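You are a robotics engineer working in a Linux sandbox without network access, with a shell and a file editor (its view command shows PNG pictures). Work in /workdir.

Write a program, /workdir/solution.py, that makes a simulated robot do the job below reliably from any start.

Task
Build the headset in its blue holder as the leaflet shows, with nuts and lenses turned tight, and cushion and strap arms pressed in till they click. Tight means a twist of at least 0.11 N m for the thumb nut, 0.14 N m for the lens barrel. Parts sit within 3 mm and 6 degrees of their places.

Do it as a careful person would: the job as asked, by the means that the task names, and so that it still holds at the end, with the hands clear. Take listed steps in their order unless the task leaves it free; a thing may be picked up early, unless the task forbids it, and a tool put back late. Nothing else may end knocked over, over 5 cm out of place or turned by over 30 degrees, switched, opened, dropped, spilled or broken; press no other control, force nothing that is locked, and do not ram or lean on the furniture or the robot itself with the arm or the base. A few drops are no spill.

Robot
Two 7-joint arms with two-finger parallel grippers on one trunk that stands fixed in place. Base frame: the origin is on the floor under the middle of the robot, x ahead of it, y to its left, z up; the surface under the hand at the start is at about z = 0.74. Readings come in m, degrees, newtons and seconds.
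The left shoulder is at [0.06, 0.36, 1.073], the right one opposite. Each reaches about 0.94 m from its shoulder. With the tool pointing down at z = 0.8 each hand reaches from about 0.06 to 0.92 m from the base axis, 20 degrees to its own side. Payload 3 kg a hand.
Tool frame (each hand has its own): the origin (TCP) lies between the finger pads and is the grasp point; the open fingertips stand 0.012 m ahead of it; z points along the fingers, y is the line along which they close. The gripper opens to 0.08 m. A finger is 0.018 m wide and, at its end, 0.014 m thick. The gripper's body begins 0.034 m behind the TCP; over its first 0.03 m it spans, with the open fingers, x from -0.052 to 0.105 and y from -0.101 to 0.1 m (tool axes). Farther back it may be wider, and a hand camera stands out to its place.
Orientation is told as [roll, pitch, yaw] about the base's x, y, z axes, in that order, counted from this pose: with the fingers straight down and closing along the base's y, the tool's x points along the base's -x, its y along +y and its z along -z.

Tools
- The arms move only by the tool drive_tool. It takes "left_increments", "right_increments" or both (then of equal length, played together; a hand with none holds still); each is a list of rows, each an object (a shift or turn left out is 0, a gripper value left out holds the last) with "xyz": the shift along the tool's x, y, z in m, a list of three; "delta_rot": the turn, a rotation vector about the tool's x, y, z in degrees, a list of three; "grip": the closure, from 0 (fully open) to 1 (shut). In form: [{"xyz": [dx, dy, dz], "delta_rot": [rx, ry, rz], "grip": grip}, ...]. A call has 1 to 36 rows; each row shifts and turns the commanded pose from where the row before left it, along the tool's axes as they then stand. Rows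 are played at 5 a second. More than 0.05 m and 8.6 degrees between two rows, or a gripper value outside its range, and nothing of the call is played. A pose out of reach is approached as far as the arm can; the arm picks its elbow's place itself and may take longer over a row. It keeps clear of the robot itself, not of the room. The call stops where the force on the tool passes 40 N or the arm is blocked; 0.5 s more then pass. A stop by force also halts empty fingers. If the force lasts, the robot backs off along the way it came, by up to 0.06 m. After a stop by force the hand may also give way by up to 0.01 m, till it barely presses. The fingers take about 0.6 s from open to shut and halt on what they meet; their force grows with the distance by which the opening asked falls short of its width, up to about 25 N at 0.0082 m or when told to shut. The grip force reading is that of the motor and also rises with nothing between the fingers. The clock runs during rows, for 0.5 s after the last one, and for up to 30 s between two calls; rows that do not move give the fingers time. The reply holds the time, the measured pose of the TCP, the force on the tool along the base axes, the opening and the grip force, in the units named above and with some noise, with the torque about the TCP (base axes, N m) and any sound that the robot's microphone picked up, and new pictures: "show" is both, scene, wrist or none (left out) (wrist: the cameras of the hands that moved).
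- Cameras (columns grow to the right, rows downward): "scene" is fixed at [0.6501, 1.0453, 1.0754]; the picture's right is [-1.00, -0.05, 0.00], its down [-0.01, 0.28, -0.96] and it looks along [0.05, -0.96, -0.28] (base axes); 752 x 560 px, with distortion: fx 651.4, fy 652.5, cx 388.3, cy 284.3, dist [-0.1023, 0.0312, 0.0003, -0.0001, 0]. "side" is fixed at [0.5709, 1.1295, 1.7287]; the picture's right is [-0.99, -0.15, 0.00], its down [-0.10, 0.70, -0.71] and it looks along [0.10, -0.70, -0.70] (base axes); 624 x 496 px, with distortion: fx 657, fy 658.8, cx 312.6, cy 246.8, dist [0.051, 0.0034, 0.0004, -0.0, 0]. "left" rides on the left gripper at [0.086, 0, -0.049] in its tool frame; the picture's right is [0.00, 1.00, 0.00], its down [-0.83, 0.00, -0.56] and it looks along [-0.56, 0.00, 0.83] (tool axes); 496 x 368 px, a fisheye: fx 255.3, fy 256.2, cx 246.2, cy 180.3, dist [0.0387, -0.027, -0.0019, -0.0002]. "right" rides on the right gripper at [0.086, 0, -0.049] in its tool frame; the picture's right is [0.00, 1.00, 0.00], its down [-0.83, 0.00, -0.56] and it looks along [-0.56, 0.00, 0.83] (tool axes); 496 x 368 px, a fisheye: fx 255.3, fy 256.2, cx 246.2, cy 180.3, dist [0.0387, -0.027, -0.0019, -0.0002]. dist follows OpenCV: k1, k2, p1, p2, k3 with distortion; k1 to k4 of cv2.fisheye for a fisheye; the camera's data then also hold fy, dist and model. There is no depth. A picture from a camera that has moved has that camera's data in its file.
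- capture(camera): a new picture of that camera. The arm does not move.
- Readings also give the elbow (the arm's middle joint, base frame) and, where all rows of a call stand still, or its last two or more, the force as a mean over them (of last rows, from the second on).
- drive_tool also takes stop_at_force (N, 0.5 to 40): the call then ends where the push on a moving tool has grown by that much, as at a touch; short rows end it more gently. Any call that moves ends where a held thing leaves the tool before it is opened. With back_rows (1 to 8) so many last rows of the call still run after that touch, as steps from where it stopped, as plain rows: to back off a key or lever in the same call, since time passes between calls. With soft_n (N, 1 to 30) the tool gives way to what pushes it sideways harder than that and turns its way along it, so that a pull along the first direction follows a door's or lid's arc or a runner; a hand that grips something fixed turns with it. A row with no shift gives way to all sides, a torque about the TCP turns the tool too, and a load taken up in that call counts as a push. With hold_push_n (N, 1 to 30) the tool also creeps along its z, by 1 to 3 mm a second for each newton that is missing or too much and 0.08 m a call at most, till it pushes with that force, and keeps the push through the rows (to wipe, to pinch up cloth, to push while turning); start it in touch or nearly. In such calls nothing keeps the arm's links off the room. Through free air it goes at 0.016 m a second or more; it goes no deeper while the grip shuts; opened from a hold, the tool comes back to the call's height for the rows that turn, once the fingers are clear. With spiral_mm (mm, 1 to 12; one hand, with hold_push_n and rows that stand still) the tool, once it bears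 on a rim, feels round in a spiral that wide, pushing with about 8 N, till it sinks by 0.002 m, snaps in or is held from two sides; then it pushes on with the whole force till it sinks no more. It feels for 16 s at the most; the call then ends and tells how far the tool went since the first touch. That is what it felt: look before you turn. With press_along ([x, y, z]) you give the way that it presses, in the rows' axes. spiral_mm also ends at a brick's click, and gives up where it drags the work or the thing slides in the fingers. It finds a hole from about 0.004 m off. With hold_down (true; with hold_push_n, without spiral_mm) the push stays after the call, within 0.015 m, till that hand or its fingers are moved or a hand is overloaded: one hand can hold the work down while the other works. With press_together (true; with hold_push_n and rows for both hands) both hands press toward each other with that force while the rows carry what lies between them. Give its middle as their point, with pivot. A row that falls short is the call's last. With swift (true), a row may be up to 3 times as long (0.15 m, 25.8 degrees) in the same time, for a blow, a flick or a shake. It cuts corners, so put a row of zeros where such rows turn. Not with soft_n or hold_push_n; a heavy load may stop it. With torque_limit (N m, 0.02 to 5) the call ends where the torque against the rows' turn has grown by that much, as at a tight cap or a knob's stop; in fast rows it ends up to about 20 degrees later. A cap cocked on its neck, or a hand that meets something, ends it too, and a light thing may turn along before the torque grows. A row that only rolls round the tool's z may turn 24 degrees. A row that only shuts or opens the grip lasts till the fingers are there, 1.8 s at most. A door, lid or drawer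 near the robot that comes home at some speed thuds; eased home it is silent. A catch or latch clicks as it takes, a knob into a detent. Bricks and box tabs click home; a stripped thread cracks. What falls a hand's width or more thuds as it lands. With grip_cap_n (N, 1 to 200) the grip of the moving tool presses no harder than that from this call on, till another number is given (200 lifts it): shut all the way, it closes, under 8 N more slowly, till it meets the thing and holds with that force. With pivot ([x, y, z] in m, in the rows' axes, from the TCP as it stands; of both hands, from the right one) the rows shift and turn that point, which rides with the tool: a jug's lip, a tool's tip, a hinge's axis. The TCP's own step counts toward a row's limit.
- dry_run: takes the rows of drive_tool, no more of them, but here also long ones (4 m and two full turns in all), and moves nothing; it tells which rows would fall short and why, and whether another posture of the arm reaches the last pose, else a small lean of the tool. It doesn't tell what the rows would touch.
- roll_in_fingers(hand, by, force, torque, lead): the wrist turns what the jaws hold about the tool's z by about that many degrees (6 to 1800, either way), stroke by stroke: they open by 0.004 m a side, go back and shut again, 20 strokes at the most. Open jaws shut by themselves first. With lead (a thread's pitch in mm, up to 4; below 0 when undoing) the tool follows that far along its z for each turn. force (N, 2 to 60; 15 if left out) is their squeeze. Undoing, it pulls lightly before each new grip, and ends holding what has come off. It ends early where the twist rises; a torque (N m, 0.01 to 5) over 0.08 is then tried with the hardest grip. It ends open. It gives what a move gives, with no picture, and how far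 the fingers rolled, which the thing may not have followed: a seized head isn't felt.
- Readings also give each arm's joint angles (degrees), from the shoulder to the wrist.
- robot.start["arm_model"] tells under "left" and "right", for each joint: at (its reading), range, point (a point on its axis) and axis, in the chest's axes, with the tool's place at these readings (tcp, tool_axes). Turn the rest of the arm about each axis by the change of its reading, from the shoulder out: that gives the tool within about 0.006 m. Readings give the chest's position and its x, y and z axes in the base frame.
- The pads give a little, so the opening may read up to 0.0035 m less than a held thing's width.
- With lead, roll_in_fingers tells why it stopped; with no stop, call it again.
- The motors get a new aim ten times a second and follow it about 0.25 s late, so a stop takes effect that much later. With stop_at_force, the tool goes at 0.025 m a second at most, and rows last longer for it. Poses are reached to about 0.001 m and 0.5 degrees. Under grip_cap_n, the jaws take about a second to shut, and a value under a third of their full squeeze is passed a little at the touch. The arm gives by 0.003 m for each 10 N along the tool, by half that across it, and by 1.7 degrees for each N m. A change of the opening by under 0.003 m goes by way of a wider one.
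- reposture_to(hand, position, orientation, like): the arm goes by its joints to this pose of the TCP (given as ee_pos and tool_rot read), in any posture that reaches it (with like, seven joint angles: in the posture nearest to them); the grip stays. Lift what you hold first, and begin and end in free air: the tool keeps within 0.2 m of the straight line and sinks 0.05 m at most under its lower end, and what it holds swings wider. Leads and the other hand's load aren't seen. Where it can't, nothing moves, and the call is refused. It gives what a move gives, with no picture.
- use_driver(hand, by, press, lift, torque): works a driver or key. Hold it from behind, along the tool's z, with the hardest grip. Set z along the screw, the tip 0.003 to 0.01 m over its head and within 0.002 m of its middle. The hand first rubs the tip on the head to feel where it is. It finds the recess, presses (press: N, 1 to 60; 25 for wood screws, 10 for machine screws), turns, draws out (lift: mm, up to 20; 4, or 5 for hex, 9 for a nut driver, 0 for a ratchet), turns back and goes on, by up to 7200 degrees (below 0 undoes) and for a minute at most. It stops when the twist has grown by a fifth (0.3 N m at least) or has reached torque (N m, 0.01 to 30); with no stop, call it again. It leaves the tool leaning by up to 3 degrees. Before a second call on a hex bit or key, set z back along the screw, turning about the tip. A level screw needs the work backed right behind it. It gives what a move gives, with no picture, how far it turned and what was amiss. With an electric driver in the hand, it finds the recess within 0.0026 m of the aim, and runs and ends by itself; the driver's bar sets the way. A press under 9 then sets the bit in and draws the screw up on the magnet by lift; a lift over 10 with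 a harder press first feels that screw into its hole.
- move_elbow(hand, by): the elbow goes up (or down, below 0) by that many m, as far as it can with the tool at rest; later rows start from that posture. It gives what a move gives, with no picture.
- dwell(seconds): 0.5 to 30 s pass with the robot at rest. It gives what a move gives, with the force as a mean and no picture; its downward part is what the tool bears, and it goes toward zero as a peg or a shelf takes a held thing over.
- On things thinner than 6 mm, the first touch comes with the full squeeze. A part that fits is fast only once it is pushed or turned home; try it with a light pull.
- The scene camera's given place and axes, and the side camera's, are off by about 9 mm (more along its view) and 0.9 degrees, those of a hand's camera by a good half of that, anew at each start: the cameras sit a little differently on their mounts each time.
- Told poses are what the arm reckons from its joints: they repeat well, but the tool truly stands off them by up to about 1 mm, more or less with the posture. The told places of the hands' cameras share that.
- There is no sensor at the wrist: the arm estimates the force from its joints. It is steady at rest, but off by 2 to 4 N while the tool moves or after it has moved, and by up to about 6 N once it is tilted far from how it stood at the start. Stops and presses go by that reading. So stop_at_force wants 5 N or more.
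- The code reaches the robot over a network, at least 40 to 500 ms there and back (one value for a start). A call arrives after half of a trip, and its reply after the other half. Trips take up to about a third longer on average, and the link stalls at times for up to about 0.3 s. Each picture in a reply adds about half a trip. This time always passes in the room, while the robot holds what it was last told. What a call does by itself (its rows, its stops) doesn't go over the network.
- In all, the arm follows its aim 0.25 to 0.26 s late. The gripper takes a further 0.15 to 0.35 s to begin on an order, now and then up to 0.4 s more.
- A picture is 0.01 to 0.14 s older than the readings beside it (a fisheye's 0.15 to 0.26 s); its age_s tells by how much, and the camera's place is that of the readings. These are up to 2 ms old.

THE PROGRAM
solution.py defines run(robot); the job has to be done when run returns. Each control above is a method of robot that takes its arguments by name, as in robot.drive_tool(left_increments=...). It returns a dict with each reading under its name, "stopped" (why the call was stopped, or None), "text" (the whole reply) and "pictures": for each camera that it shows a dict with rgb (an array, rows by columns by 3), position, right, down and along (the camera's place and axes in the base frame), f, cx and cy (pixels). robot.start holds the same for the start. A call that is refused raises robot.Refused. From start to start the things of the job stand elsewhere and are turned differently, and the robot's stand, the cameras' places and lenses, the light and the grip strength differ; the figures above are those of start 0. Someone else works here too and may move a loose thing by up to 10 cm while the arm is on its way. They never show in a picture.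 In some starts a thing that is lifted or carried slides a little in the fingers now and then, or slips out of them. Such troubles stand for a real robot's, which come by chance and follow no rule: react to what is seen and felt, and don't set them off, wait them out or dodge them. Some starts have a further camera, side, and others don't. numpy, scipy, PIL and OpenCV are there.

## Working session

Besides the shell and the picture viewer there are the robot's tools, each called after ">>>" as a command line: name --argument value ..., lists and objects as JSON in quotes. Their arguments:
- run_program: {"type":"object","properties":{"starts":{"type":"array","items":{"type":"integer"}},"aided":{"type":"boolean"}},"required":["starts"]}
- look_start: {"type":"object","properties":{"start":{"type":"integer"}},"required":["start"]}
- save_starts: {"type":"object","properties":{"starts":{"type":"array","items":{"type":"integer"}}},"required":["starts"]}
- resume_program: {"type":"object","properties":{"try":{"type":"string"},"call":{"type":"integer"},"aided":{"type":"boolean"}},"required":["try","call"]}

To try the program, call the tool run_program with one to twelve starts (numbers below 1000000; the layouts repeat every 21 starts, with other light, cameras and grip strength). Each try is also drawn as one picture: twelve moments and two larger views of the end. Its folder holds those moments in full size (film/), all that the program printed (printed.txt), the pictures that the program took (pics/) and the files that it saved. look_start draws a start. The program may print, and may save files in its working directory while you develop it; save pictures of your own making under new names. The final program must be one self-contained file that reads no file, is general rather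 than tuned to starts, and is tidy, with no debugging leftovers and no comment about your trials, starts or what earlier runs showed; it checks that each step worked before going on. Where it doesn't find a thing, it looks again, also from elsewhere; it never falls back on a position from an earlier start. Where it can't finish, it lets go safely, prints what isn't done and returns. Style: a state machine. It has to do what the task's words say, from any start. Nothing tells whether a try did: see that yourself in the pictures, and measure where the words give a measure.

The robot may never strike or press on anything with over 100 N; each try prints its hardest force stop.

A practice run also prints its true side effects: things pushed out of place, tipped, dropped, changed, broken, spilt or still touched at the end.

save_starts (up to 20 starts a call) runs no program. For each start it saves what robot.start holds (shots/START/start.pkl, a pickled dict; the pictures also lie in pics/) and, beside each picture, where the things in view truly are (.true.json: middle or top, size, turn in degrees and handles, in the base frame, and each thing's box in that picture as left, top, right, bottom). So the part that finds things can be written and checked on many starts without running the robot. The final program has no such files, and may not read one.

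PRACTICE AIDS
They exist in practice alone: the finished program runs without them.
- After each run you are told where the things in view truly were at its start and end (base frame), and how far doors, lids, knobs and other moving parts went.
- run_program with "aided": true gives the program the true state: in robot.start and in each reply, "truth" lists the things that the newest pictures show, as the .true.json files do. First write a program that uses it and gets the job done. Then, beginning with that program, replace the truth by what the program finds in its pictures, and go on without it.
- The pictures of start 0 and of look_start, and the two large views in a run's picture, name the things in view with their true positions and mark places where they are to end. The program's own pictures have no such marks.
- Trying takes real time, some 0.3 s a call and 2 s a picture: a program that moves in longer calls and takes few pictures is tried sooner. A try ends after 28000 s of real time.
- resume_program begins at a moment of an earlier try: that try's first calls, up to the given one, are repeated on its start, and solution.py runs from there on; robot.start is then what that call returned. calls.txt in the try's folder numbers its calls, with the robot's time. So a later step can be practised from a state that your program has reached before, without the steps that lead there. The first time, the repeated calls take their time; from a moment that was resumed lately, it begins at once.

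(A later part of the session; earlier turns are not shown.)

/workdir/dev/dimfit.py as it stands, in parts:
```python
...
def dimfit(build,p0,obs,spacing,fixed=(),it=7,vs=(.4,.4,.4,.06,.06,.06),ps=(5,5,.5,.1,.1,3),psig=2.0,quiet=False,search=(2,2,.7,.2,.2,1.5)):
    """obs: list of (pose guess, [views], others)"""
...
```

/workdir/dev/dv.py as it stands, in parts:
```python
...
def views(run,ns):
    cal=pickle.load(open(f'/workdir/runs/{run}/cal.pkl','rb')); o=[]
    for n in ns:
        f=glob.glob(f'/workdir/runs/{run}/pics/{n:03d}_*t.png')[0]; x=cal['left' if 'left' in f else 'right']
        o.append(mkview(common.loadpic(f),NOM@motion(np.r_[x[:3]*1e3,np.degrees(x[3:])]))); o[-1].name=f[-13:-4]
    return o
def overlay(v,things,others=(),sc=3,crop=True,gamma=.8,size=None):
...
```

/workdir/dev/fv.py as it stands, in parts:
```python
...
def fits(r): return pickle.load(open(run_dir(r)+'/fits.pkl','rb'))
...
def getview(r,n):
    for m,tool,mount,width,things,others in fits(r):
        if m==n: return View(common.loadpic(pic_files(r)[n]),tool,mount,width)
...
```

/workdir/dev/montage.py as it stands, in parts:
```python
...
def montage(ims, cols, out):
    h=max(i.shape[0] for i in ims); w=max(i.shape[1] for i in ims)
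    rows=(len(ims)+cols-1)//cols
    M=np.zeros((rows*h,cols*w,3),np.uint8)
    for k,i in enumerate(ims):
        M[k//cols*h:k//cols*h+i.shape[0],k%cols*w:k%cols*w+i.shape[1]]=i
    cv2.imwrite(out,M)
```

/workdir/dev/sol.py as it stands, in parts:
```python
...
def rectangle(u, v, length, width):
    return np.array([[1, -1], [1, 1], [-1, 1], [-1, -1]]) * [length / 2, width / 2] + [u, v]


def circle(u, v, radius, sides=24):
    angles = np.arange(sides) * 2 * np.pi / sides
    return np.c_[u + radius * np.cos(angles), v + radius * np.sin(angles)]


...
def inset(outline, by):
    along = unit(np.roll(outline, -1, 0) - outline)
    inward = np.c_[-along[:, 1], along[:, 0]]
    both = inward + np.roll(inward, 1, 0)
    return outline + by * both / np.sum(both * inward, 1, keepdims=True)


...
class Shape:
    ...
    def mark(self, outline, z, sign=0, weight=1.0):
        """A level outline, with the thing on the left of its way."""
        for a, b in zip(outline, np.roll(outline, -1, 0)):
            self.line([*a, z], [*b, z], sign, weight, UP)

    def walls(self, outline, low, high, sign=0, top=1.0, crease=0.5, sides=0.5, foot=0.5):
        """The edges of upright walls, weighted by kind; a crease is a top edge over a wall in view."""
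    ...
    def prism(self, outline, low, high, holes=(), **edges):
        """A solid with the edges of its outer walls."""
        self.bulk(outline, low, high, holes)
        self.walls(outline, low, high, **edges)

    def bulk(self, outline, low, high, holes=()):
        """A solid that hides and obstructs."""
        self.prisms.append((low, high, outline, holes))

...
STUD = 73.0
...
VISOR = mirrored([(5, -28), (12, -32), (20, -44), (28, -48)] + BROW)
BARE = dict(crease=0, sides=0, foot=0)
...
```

View /workdir/runs/009_start16/film.png

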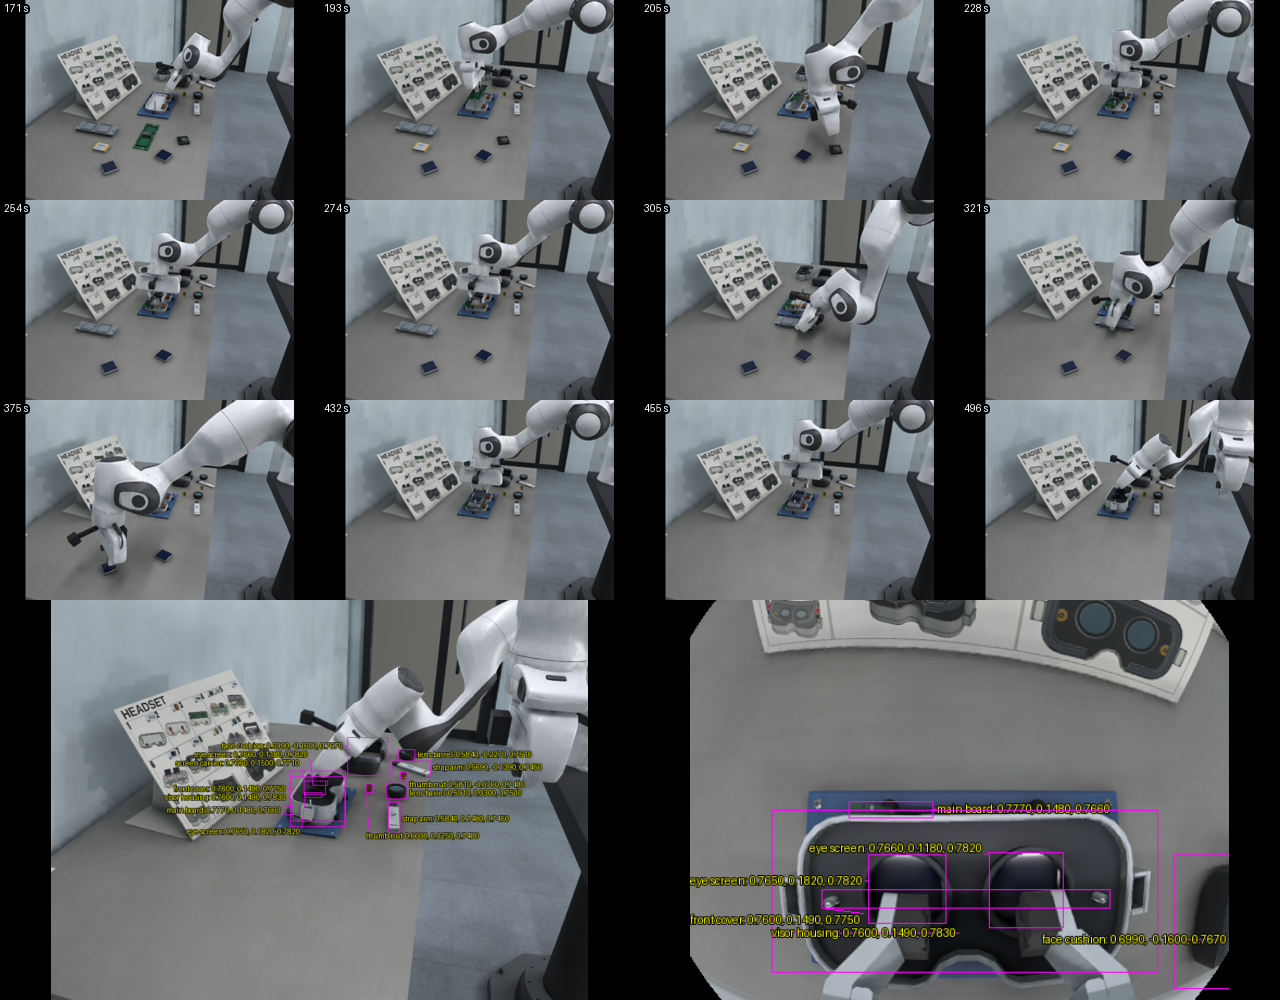

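```bash
cd /workdir && cat dev/dimfit.py; python3 dev/fv.py 9 2 148 170 176 235
```

```text
from dv import *
import sol
class Rec(Shape):
    def __init__(s,sp): super().__init__(sp); s.ends=[]
    def line(s,a,b,*x,**k): s.ends.append(np.r_[a,b,k.get('bulge',0)]); super().line(a,b,*x,**k)
class Lite(Rec):
    def line(s,a,b,*x,**k): s.ends.append(np.r_[a,b,k.get('bulge',0)])
class PD(dict):
    def __getattr__(s,k): return s[k]
def dimfit(build,p0,obs,spacing,fixed=(),it=7,vs=(.4,.4,.4,.06,.06,.06),ps=(5,5,.5,.1,.1,3),psig=2.0,quiet=False,search=(2,2,.7,.2,.2,1.5)):
    """obs: list of (pose guess, [views], others)"""
    p=PD(p0); names=[k for k in p if k not in fixed]; n=len(names)
    def mk(cls,p): s=cls(spacing); build(s,p); return s
    sh=mk(Rec,p).finish(); G=[o[0] for o in obs]; VV=[(g,v,o[2] if len(o)>2 else ()) for g,o in enumerate(obs) for v in o[1]]
    D=[six_of(inverse(G[g])@align(v,[(sh,G[g])],G[g],search,ot).change@G[g]) for g,v,ot in VV]
    X=np.zeros(n+6*len(G)+7*len(VV)); gi=lambda g:slice(n+6*g,n+6*g+6); vi=lambda k:slice(n+6*len(G)+7*k,n+6*len(G)+7*k+7)
    for g in range(len(G)): X[gi(g)]=np.median([d for d,w in zip(D,VV) if w[0]==g],0)
    for k,w in enumerate(VV): X[vi(k)][:6]=D[k]-X[gi(w[0])]
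    S=np.r_[[psig]*n,np.tile(ps,len(G)),np.tile(np.r_[vs,.2],len(VV))]
    for i in range(it):
        tol=[2,1.5,1,.7][i] if i<4 else .5
        p=PD(p0); p.update({k:p0[k]+x for k,x in zip(names,X)})
        sh=mk(Rec,p).finish(); E=np.array(sh.ends); dE=[(np.array(mk(Lite,PD(p,**{k:p[k]+.05})).ends)-E)/.05 for k in names]
        H=np.diag(1/S**2); b=-X/S**2; sup=[]; poses=[]
        for k,(g,v,ot) in enumerate(VV):
            T=G[g]@motion(X[gi(g)]+X[vi(k)][:6]); poses.append(T); e=v.edges([(sh,T)],ot)
            if len(e)<5: sup.append(0); continue
            a,c,s=v.profiles(e,4); o,s=nearest_peaks(c,s); J6=v.shifts(e[:,:3],a,T); ids=e[:,8].astype(int)
            q=apply(inverse(T),e[:,:3]); ab=E[ids,3:6]-E[ids,:3]; fr=(np.sum((q-E[ids,:3])*ab,1)/np.sum(ab*ab,1))[:,None]; out=unit(np.cross(ab,apply(inverse(T),v.eye)-q))
            J=np.zeros((len(e),len(X)))
            for j,d in enumerate(dE): J[:,j]=np.sum((d[ids,:3]*(1-fr)+d[ids,3:6]*fr+d[ids,6:]*out)*J6[:,:3],1)
            J[:,gi(g)]=J6; J[:,vi(k)]=np.c_[J6,e[:,6]]; o=o-e[:,6]*X[vi(k)][6]
            w=e[:,7]*s**2/(1+(o/tol)**2)**2*3; H+=J.T@(J*w[:,None]); b+=J.T@(w*o); sup.append(np.average(s*np.exp(-.5*(o/.7)**2),weights=e[:,7]))
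        X+=np.linalg.solve(H,b)
    sd=np.sqrt(np.diag(np.linalg.inv(H)))
    print(build.__name__,' '.join('%s=%.2f(%.2f)'%(k,p0[k]+x,s) for k,x,s in zip(names,X,sd)))
    print('  sup',np.array(sup),'bloom',np.array([X[vi(k)][6] for k in range(len(VV))]))
    print('  pose',[six_of(G[g]@motion(X[gi(g)])) for g in range(len(G))][:3],'view rms',np.std([X[vi(k)][:6] for k in range(len(VV))],0))
    return [(v,[(sh,T)],ot) for (g,v,ot),T in zip(VV,poses)]
```

View /workdir/v/a.png

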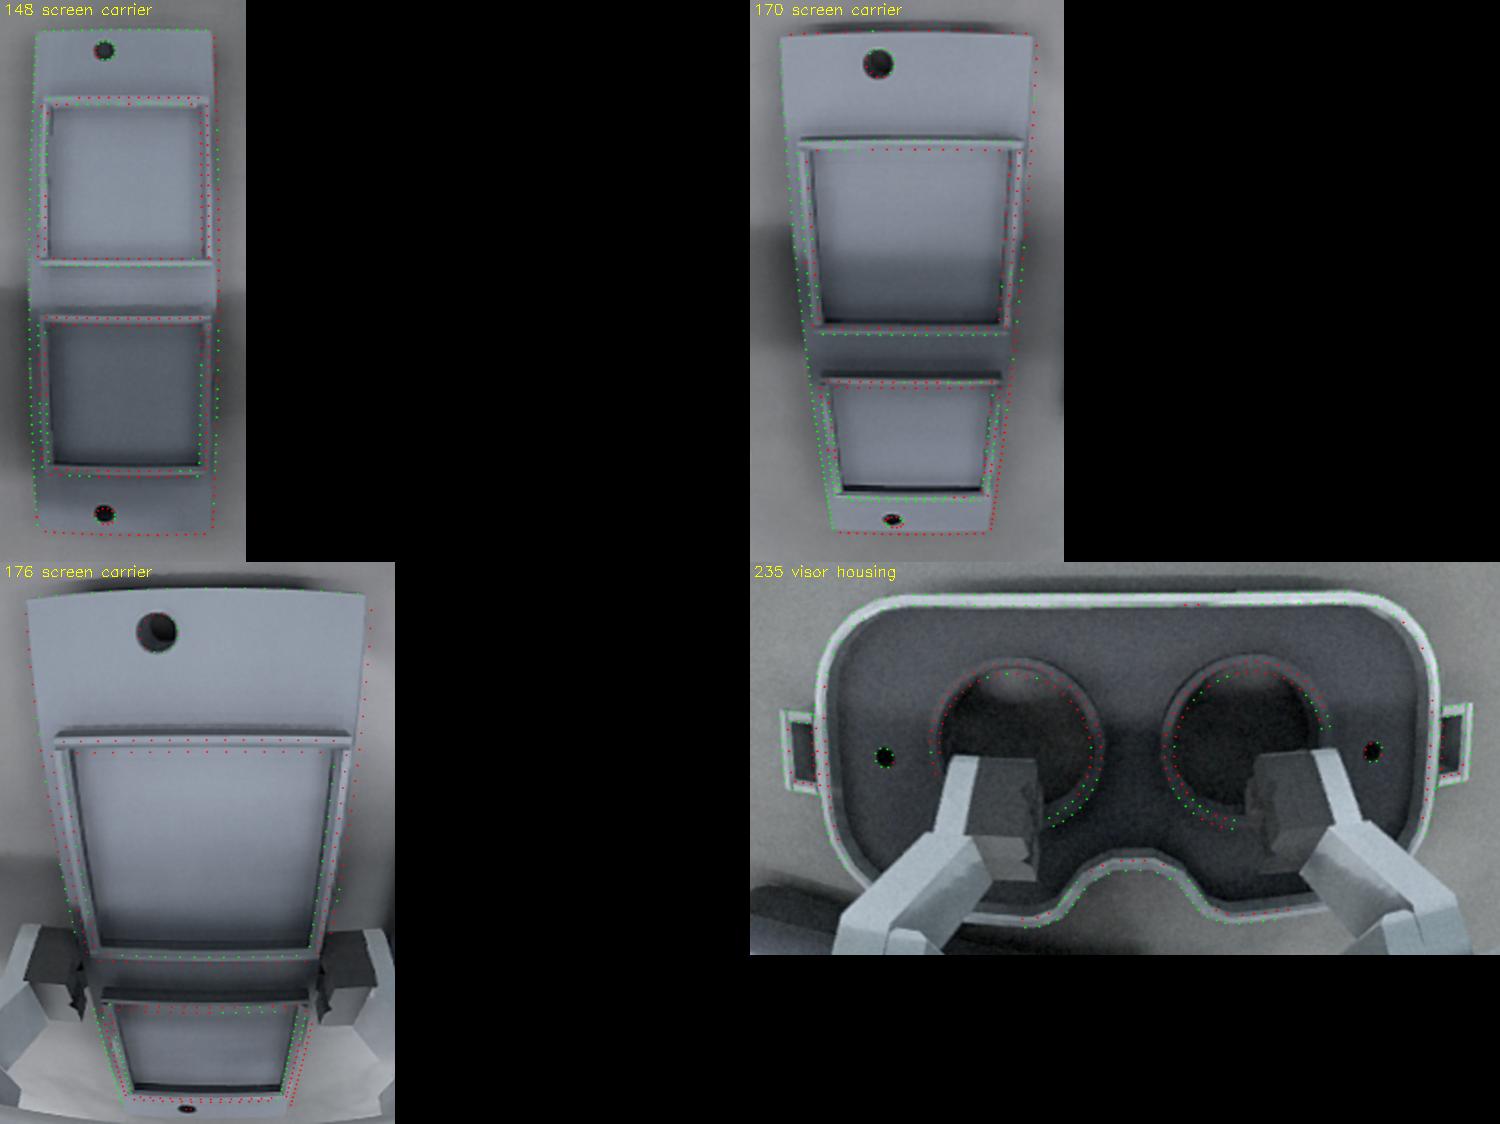

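```bash
cd /workdir && cat > dev/t16.py <<'E'
from fv import *
from dimfit import dimfit
F=fits(9)
def pose(n,name,F=F): return [t for m,_,_,_,t,_ in F if m==n and t[0][0]==name][-1][0][1]
def carrier(shape,p):
    shape.prism(rectangle(0,0,p.L,p.W),p.top-p.th,p.top,crease=.7,sides=0,foot=.3)
    for side in (-1,1):
        bay=rectangle(side*32,0,p.bay,p.bay)
        shape.prism(inset(bay,-p.wall),p.top,p.rim,[bay],sign=1,top=.3,crease=.3,sides=0,foot=0)
        shape.walls(bay[::-1],p.top,p.rim,sign=1,top=.5,crease=.5,sides=0,foot=0)
        shape.mark(circle(side*73,p.hv,p.hr,12),p.top,-1,2.)
obs=[(pose(153,'screen carrier'),[getview(9,n) for n in (148,153,159)]),(pose(170,'screen carrier'),[getview(9,n) for n in (165,170,176)])]
r=dimfit(carrier,dict(L=160,W=56,top=14,th=3,bay=45,wall=2,rim=18,hv=-6,hr=3.2),obs,2.,ps=(5,5,.3,.1,.1,3),vs=(.4,.4,.3,.06,.06,.06))
montage([overlay(v,t,o,size=(500,900)) for v,t,o in r[2::3]+r[1:2]],3,'/workdir/v/a.png')
E
cd dev; python3 t16.py
```

```text
carrier L=159.93(0.09) W=55.63(0.07) top=13.79(0.25) th=3.00(2.00) bay=45.88(0.11) wall=1.43(0.09) rim=16.83(0.26) hv=-6.05(0.04) hr=3.49(0.04)
  sup [0.51 0.51 0.51 0.53 0.52 0.53] bloom [-0.13 -0.12 -0.03 -0.06 -0.05  0.11]
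  pose [array([941.82, 415.08, 739.86,  -0.04,  -0.02, 179.42]), array([729.67, 320.25, 739.57,   0.04,  -0.01, 179.68])] view rms [0.14 0.24 0.13 0.   0.02 0.03]
```

View /workdir/v/a.png

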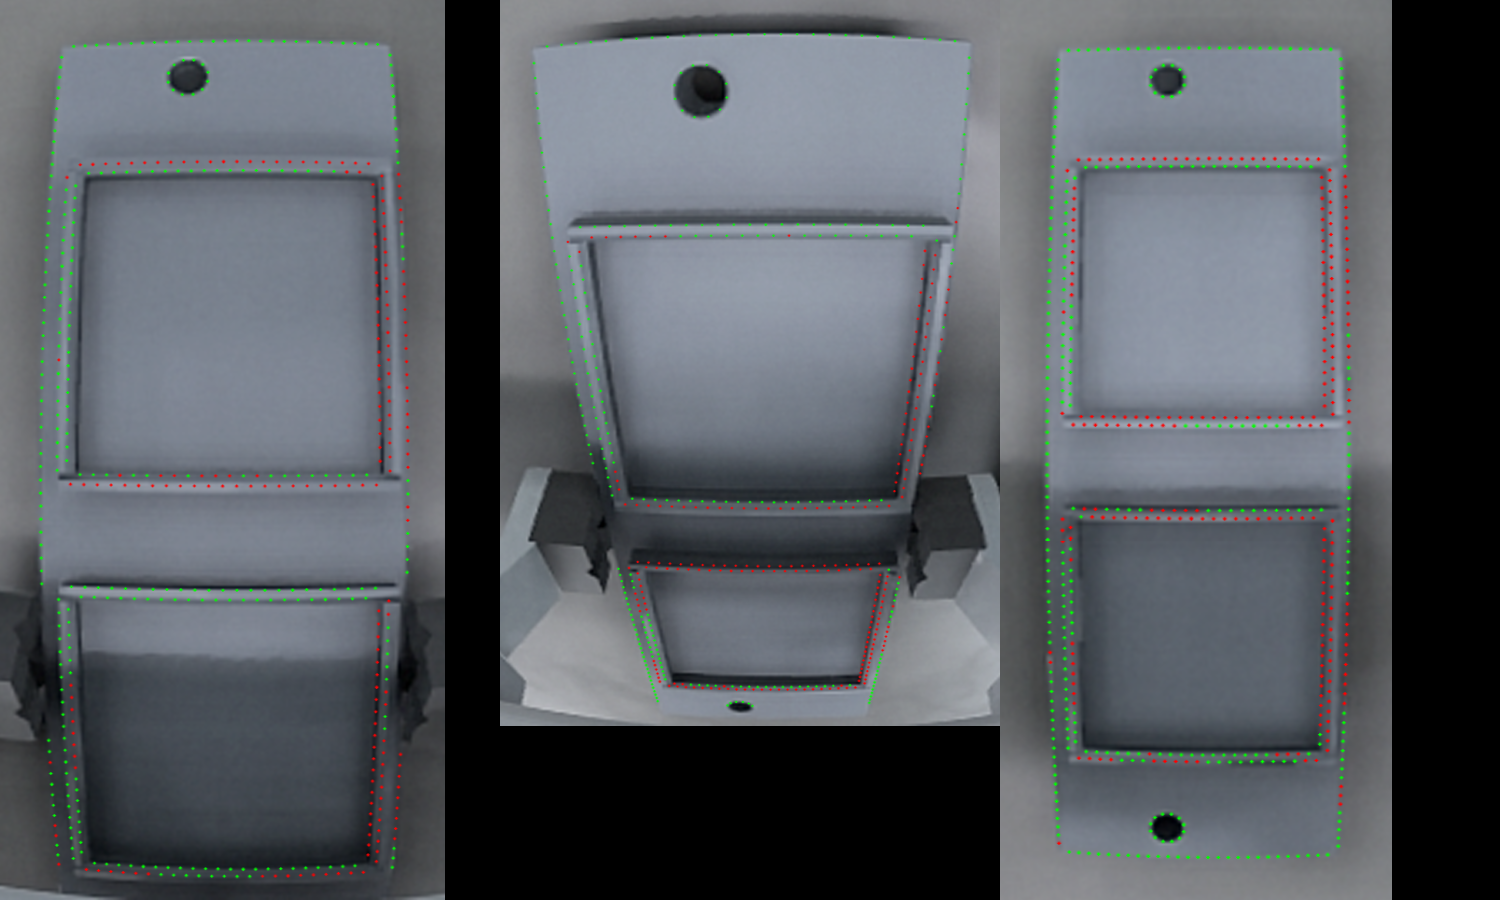

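```bash
cd /workdir && grep -E "#(139|140|182|210|228|247) " runs/009_start16/log.txt | sed 's/.*q7//' ; cat > dev/t17.py <<'E'
from fv import *
from dimfit import dimfit
F=fits(9)
def pose(n,name,F=F): return [t for m,_,_,_,t,_ in F if m==n and t[0][0]==name][-1][0][1]
def carrier(shape,p):
    shape.prism(rectangle(0,0,p.L,p.W),p.top-p.th,p.top,crease=.7,sides=0,foot=.3)
    for side in (-1,1):
        bay=rectangle(side*32,0,p.bay,p.bay)
        shape.bulk(inset(bay,-p.wall),p.top,p.top+3,[bay])
        shape.walls(inset(bay,-p.wall),p.top,p.top+3,sign=-1,top=0,crease=0,sides=0,foot=.4)
        shape.walls(bay[::-1],p.top,p.top+3,sign=-1,top=0,crease=0,sides=0,foot=.6)
        shape.mark(circle(side*73,p.hv,p.hr,12),p.top,-1,2.)
obs=[(pose(153,'screen carrier'),[getview(9,n) for n in (148,153,159)]),(pose(170,'screen carrier'),[getview(9,n) for n in (165,170,176)])]
r=dimfit(carrier,dict(L=160,W=56,top=14,th=3,bay=45,wall=2,hv=-6,hr=3.5),obs,2.,ps=(5,5,.3,.1,.1,3),vs=(.4,.4,.3,.06,.06,.06))
montage([overlay(v,t,o,size=(500,900)) for v,t,o in r[2::3]+r[1:2]],3,'/workdir/v/a.png')
E
cd dev; python3 t17.py
```

```text
 -61 stopped in row 5 (left hand): the force on the tool changed by as much as was asked; the commanded pose now lies on the row's line, as far along as the tool got
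 -63 the left tool went since the first touch: [-0.0027, -0.0006, -0.0008]
 -62 the left tool went since the first touch: [0.0001, 0.0003, -0.0012]
 -62 the left tool went since the first touch: [-0.0046, 0.0007, -0.0019]
 -58 the left tool went since the first touch: [0.0003, 0.0019, -0.0005]
 -110 the right tool went since the first touch: [-0.0021, -0.002, 0.0006] | stopped in row 3 (right hand): it sank and bears again, or is held from two sides; the commanded pose is now the measured one
carrier L=159.92(0.09) W=55.68(0.06) top=13.87(0.26) th=3.00(2.00) bay=44.78(0.14) wall=2.52(0.12) hv=-6.13(0.04) hr=3.49(0.04)
  sup [0.48 0.53 0.46 0.57 0.57 0.56] bloom [-0.03 -0.04 -0.09 -0.07 -0.03  0.02]
  pose [array([941.9 , 415.09, 739.77,   0.06,  -0.01, 179.4 ]), array([729.72, 320.14, 739.69,  -0.18,   0.03, 179.64])] view rms [0.14 0.27 0.16 0.   0.01 0.03]
```

View /workdir/v/a.png

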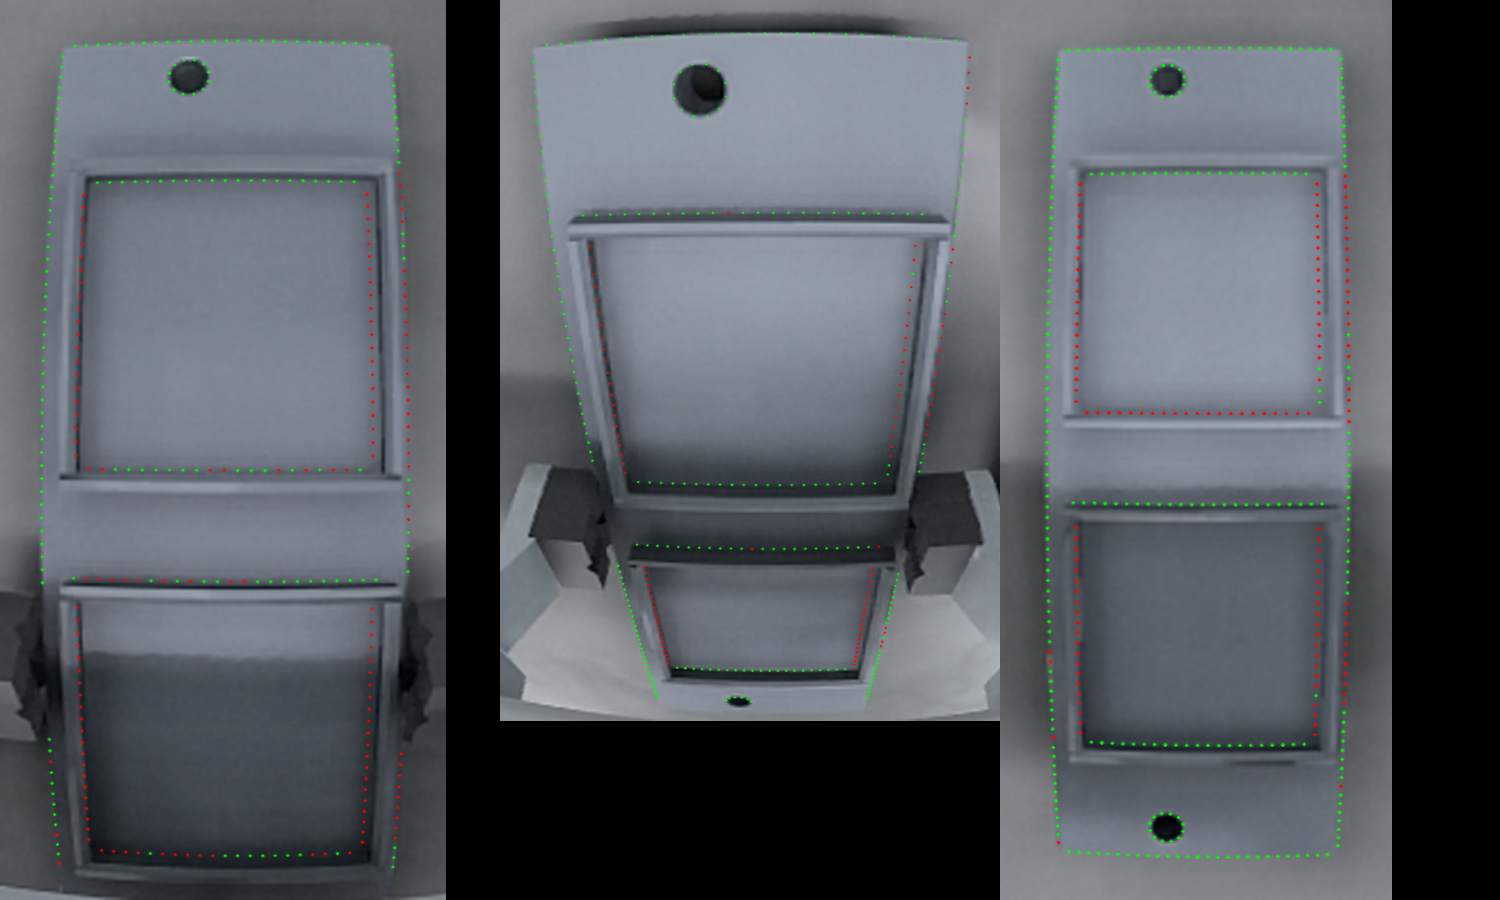

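```bash
cd /workdir && cat > dev/t17.py <<'E'
from fv import *
from dimfit import dimfit
F=fits(9);F8=fits(8)
def pose(n,name,F=F): return [t for m,_,_,_,t,_ in F if m==n and t[0][0]==name][-1][0][1]
def carrier(shape,p):
    shape.prism(rectangle(0,0,p.L,p.W),p.top-p.th,p.top,crease=.7,sides=0,foot=.3)
    for side in (-1,1):
        bay=rectangle(side*p.bu,p.bv,p.bay,p.bay)
        shape.bulk(inset(bay,-p.wall),p.top,p.top+3,[bay])
        shape.walls(inset(bay,-p.wall),p.top,p.top+3,sign=-1,top=0,crease=0,sides=0,foot=.4)
        shape.walls(bay[::-1],p.top,p.top+3,sign=-1,top=0,crease=0,sides=0,foot=.6)
        shape.mark(circle(side*73,p.hv,p.hr,12),p.top,-1,2.)
obs=[(pose(153,'screen carrier'),[getview(9,n) for n in (148,153,159)]),(pose(170,'screen carrier'),[getview(9,n) for n in (165,170,176)])]
r=dimfit(carrier,dict(L=160,W=56,top=14,th=3,bay=45.5,bu=32,bv=1,wall=2,hv=-6,hr=3.5),obs,2.,ps=(5,5,.3,.1,.1,3),vs=(.4,.4,.3,.06,.06,.06))
def board(shape,p):
    shape.prism(rectangle(0, 0, p.L, p.W), 0, p.top, crease=0, sides=0, foot=1.0)
    shape.prism(rectangle(0, p.sv, p.sl, p.sw), 2, p.sh, top=0.3, **BARE)
    for u,v, length, width in (p.u1,p.v1,p.l1,p.w1), (p.u2,p.v2,p.l2,p.w2):
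        bay = rectangle(u, v, length, width)
        shape.prism(inset(bay, -p.wall), p.top, p.rim, [bay], sign=-1, top=0.4, crease=0, sides=0, foot=0.4)
        shape.walls(bay[::-1], p.top, p.rim, sign=-1, top=0.4, crease=0, sides=0, foot=0.4)
    for side in (-1, 1):
        shape.mark(circle(side * STUD, p.hv, p.hr, 12), p.top, 1, 2.0)
obs=[(pose(87,'main board',F8),[getview(8,n) for n in (87,94)]),(pose(103,'main board',F8),[getview(8,n) for n in (103,)])]
r2=dimfit(board,dict(L=160,W=56,top=2,sv=0,sl=16,sw=32,sh=12.5,u1=-39,v1=.5,l1=49,w1=37,u2=39,v2=.5,l2=41,w2=41,wall=2,rim=5.5,hv=-6,hr=5.1),obs,2.,ps=(5,5,.3,.1,.1,3),vs=(.4,.4,.3,.06,.06,.06))
montage([overlay(v,t,o,size=(750,450)) for v,t,o in r[2::3]+r2],2,'/workdir/v/a.png')
E
cd dev; python3 t17.py
```

```text
carrier L=159.95(0.09) W=55.47(0.06) top=13.85(0.26) th=3.00(2.00) bay=44.73(0.10) bu=32.04(0.04) bv=1.04(0.04) wall=2.56(0.10) hv=-6.00(0.04) hr=3.49(0.04)
  sup [0.51 0.58 0.57 0.65 0.63 0.65] bloom [-0.02  0.04 -0.13 -0.03 -0.01 -0.04]
  pose [array([941.87, 415.2 , 739.8 ,   0.  ,   0.01, 179.35]), array([729.68, 320.28, 739.65,  -0.12,   0.02, 179.66])] view rms [0.13 0.27 0.16 0.   0.01 0.03]
board L=160.17(0.16) W=56.33(0.15) top=1.59(0.24) sv=-0.10(1.06) sl=15.96(0.22) sw=31.95(1.81) sh=12.53(0.73) u1=-39.06(0.10) v1=-0.04(0.13) l1=48.80(0.22) w1=37.21(0.25) u2=38.90(0.10) v2=0.05(0.13) l2=41.06(0.21) w2=41.20(0.24) wall=2.23(0.20) rim=5.40(0.36) hv=-5.90(0.09) hr=5.11(0.09)
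  sup [0.76 0.78 0.68] bloom [-0.05  0.01  0.02]
  pose [array([742.02, 398.4 , 739.62,   0.01,   0.02, -90.68]), array([766.64, 149.67, 755.24,  -0.  ,  -0.13, -90.23])] view rms [0.13 0.31 0.1  0.01 0.01 0.03]
```

View /workdir/v/a.png

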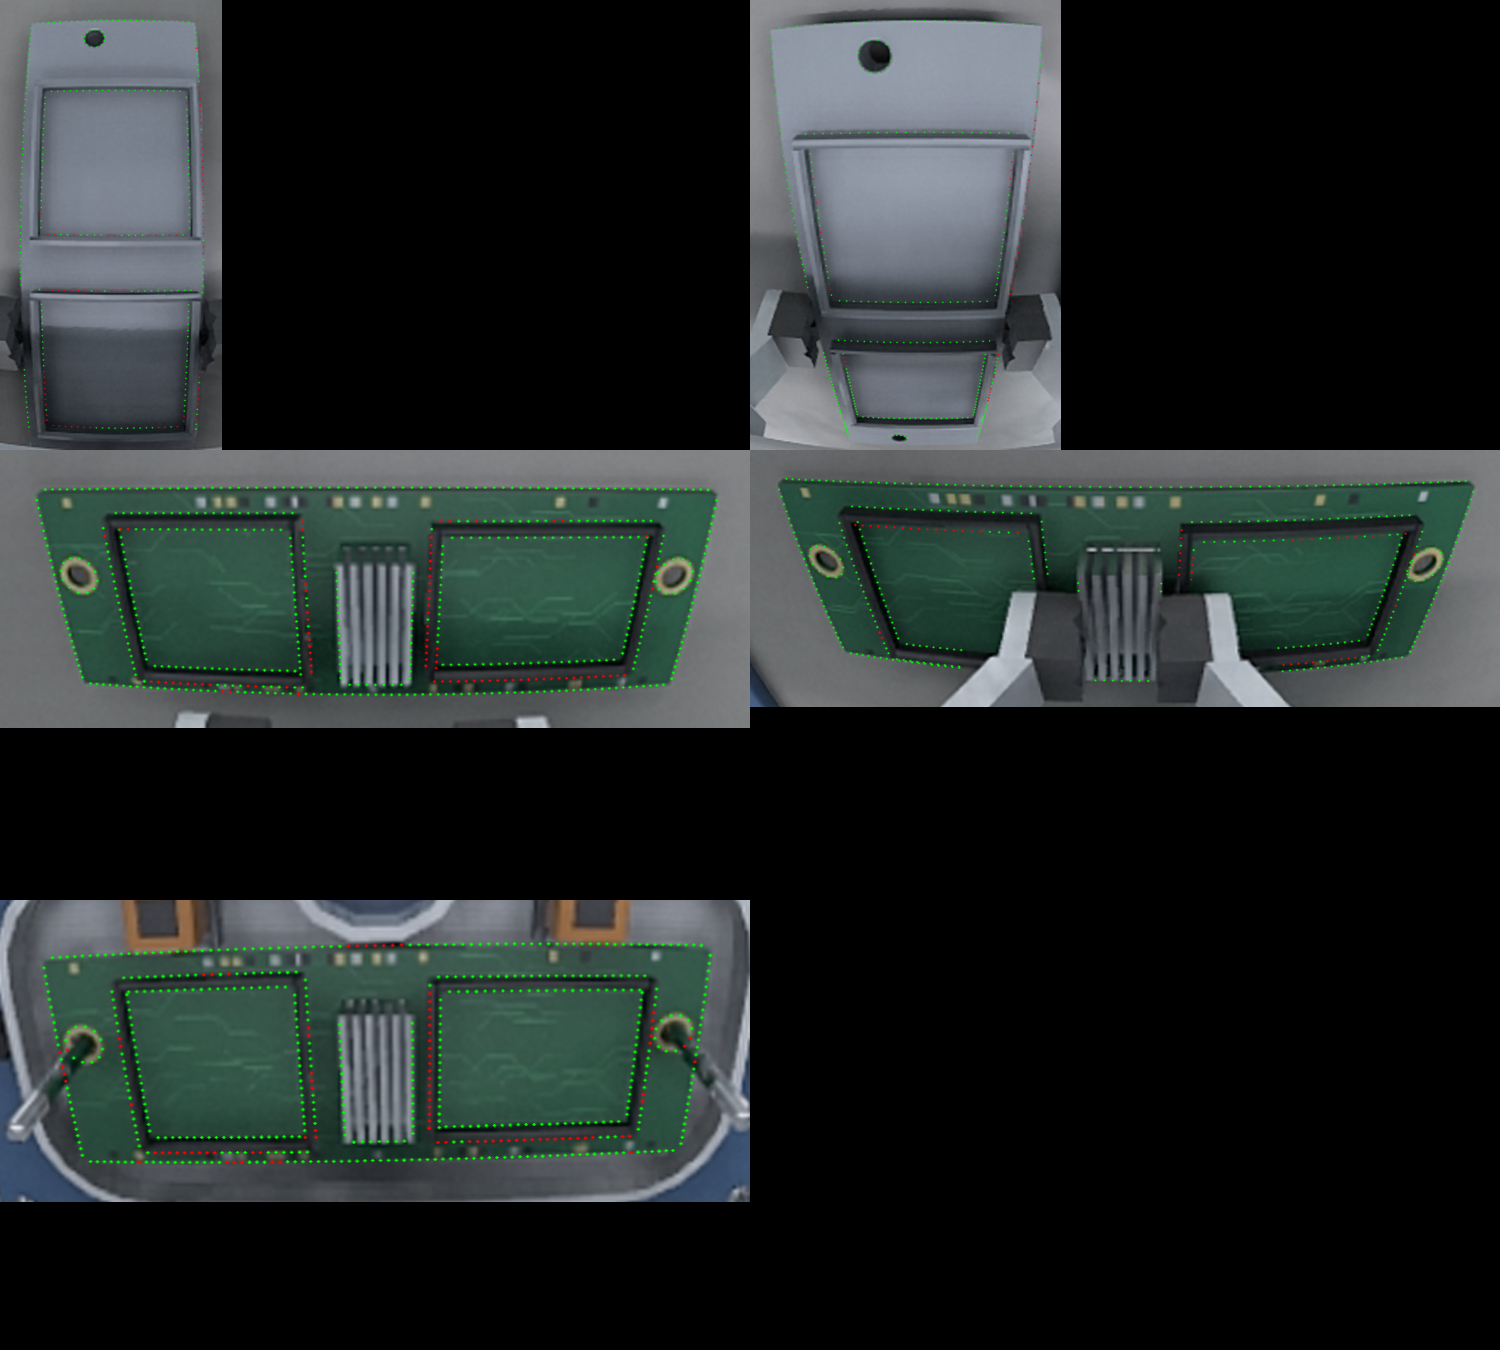

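```bash
cd /workdir && cat > dev/t18.py <<'E'
from fv import *
from dimfit import dimfit
F=fits(9)
def pose(n,name,F=F): return [t for m,_,_,_,t,_ in F if m==n and t[0][0]==name][-1][0][1]
def housing(shape,p):
    eyes = [circle(side * p.eu, p.ev, p.ri) for side in (-1, 1)]
    shape.prism(inset(VISOR,p.io), 0, p.rim, [inset(VISOR, 3)], sign=1, sides=0.3, foot=0.3)
    shape.mark(inset(VISOR, p.ii)[::-1], p.rim, 1)
    shape.bulk(VISOR, 23, 26.5, eyes)
    for side, eye in zip((-1, 1), eyes):
        shape.prism(circle(side * p.eu, p.ev, p.ro), 26.5, p.ct, [eye], sign=0, top=0.4, crease=0.4, sides=0, foot=0)
        shape.mark(eye[::-1], p.ct, 0, 0.5)
        shape.mark(circle(side * STUD, p.hv, p.hr, 8), p.deck, -1, 2.0)
        slot = rectangle(side * p.su, p.sv, p.sl, p.sw)
        shape.prism(rectangle(side * p.ou, p.sv, p.ol, p.ow), 12, p.st, [slot], sign=1, sides=0, foot=0)
        shape.mark(slot[::-1], p.st, 1)
obs=[(pose(235,'visor housing'),[getview(9,n) for n in (235,241)])]+[(pose(n,'visor housing'),[getview(9,n)]) for n in (243,)]
V=views('006_start0',[]) 
r=dimfit(housing,dict(eu=32,ev=7,ri=21.1,ro=23.75,ct=32.7,io=0,ii=3,rim=34,hv=0,hr=3.3,deck=26.5,su=99.6,sv=0,sl=9,sw=19,ou=99.6,ol=14.8,ow=25,st=32),obs,2.,ps=(5,5,.5,.5,.5,3),vs=(.4,.4,.3,.06,.06,.06))
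montage([overlay(v,t,o,size=(750,450),gamma=.55) for v,t,o in r],2,'/workdir/v/a.png')
E
cd dev; python3 t18.py
```

```text
housing eu=32.18(0.26) ev=6.84(0.24) ri=21.30(0.17) ro=24.42(0.20) ct=30.89(0.82) io=0.11(0.07) ii=2.99(0.07) rim=33.70(0.38) hv=-0.02(0.08) hr=3.67(0.07) deck=26.12(0.38) su=98.64(0.31) sv=0.27(0.13) sl=9.35(0.16) sw=19.11(0.17) ou=99.67(0.93) ol=14.84(1.79) ow=25.55(0.24) st=31.83(0.48)
  sup [0.74 0.75 0.72] bloom [-0.33 -0.52 -0.44]
  pose [array([ 823.91, -232.2 ,  739.14,    0.11,   -0.12,  -87.71]), array([759.16, 149.54, 788.48,  -1.68,   1.44, -90.28])] view rms [0.24 0.12 0.15 0.   0.01 0.  ]
```

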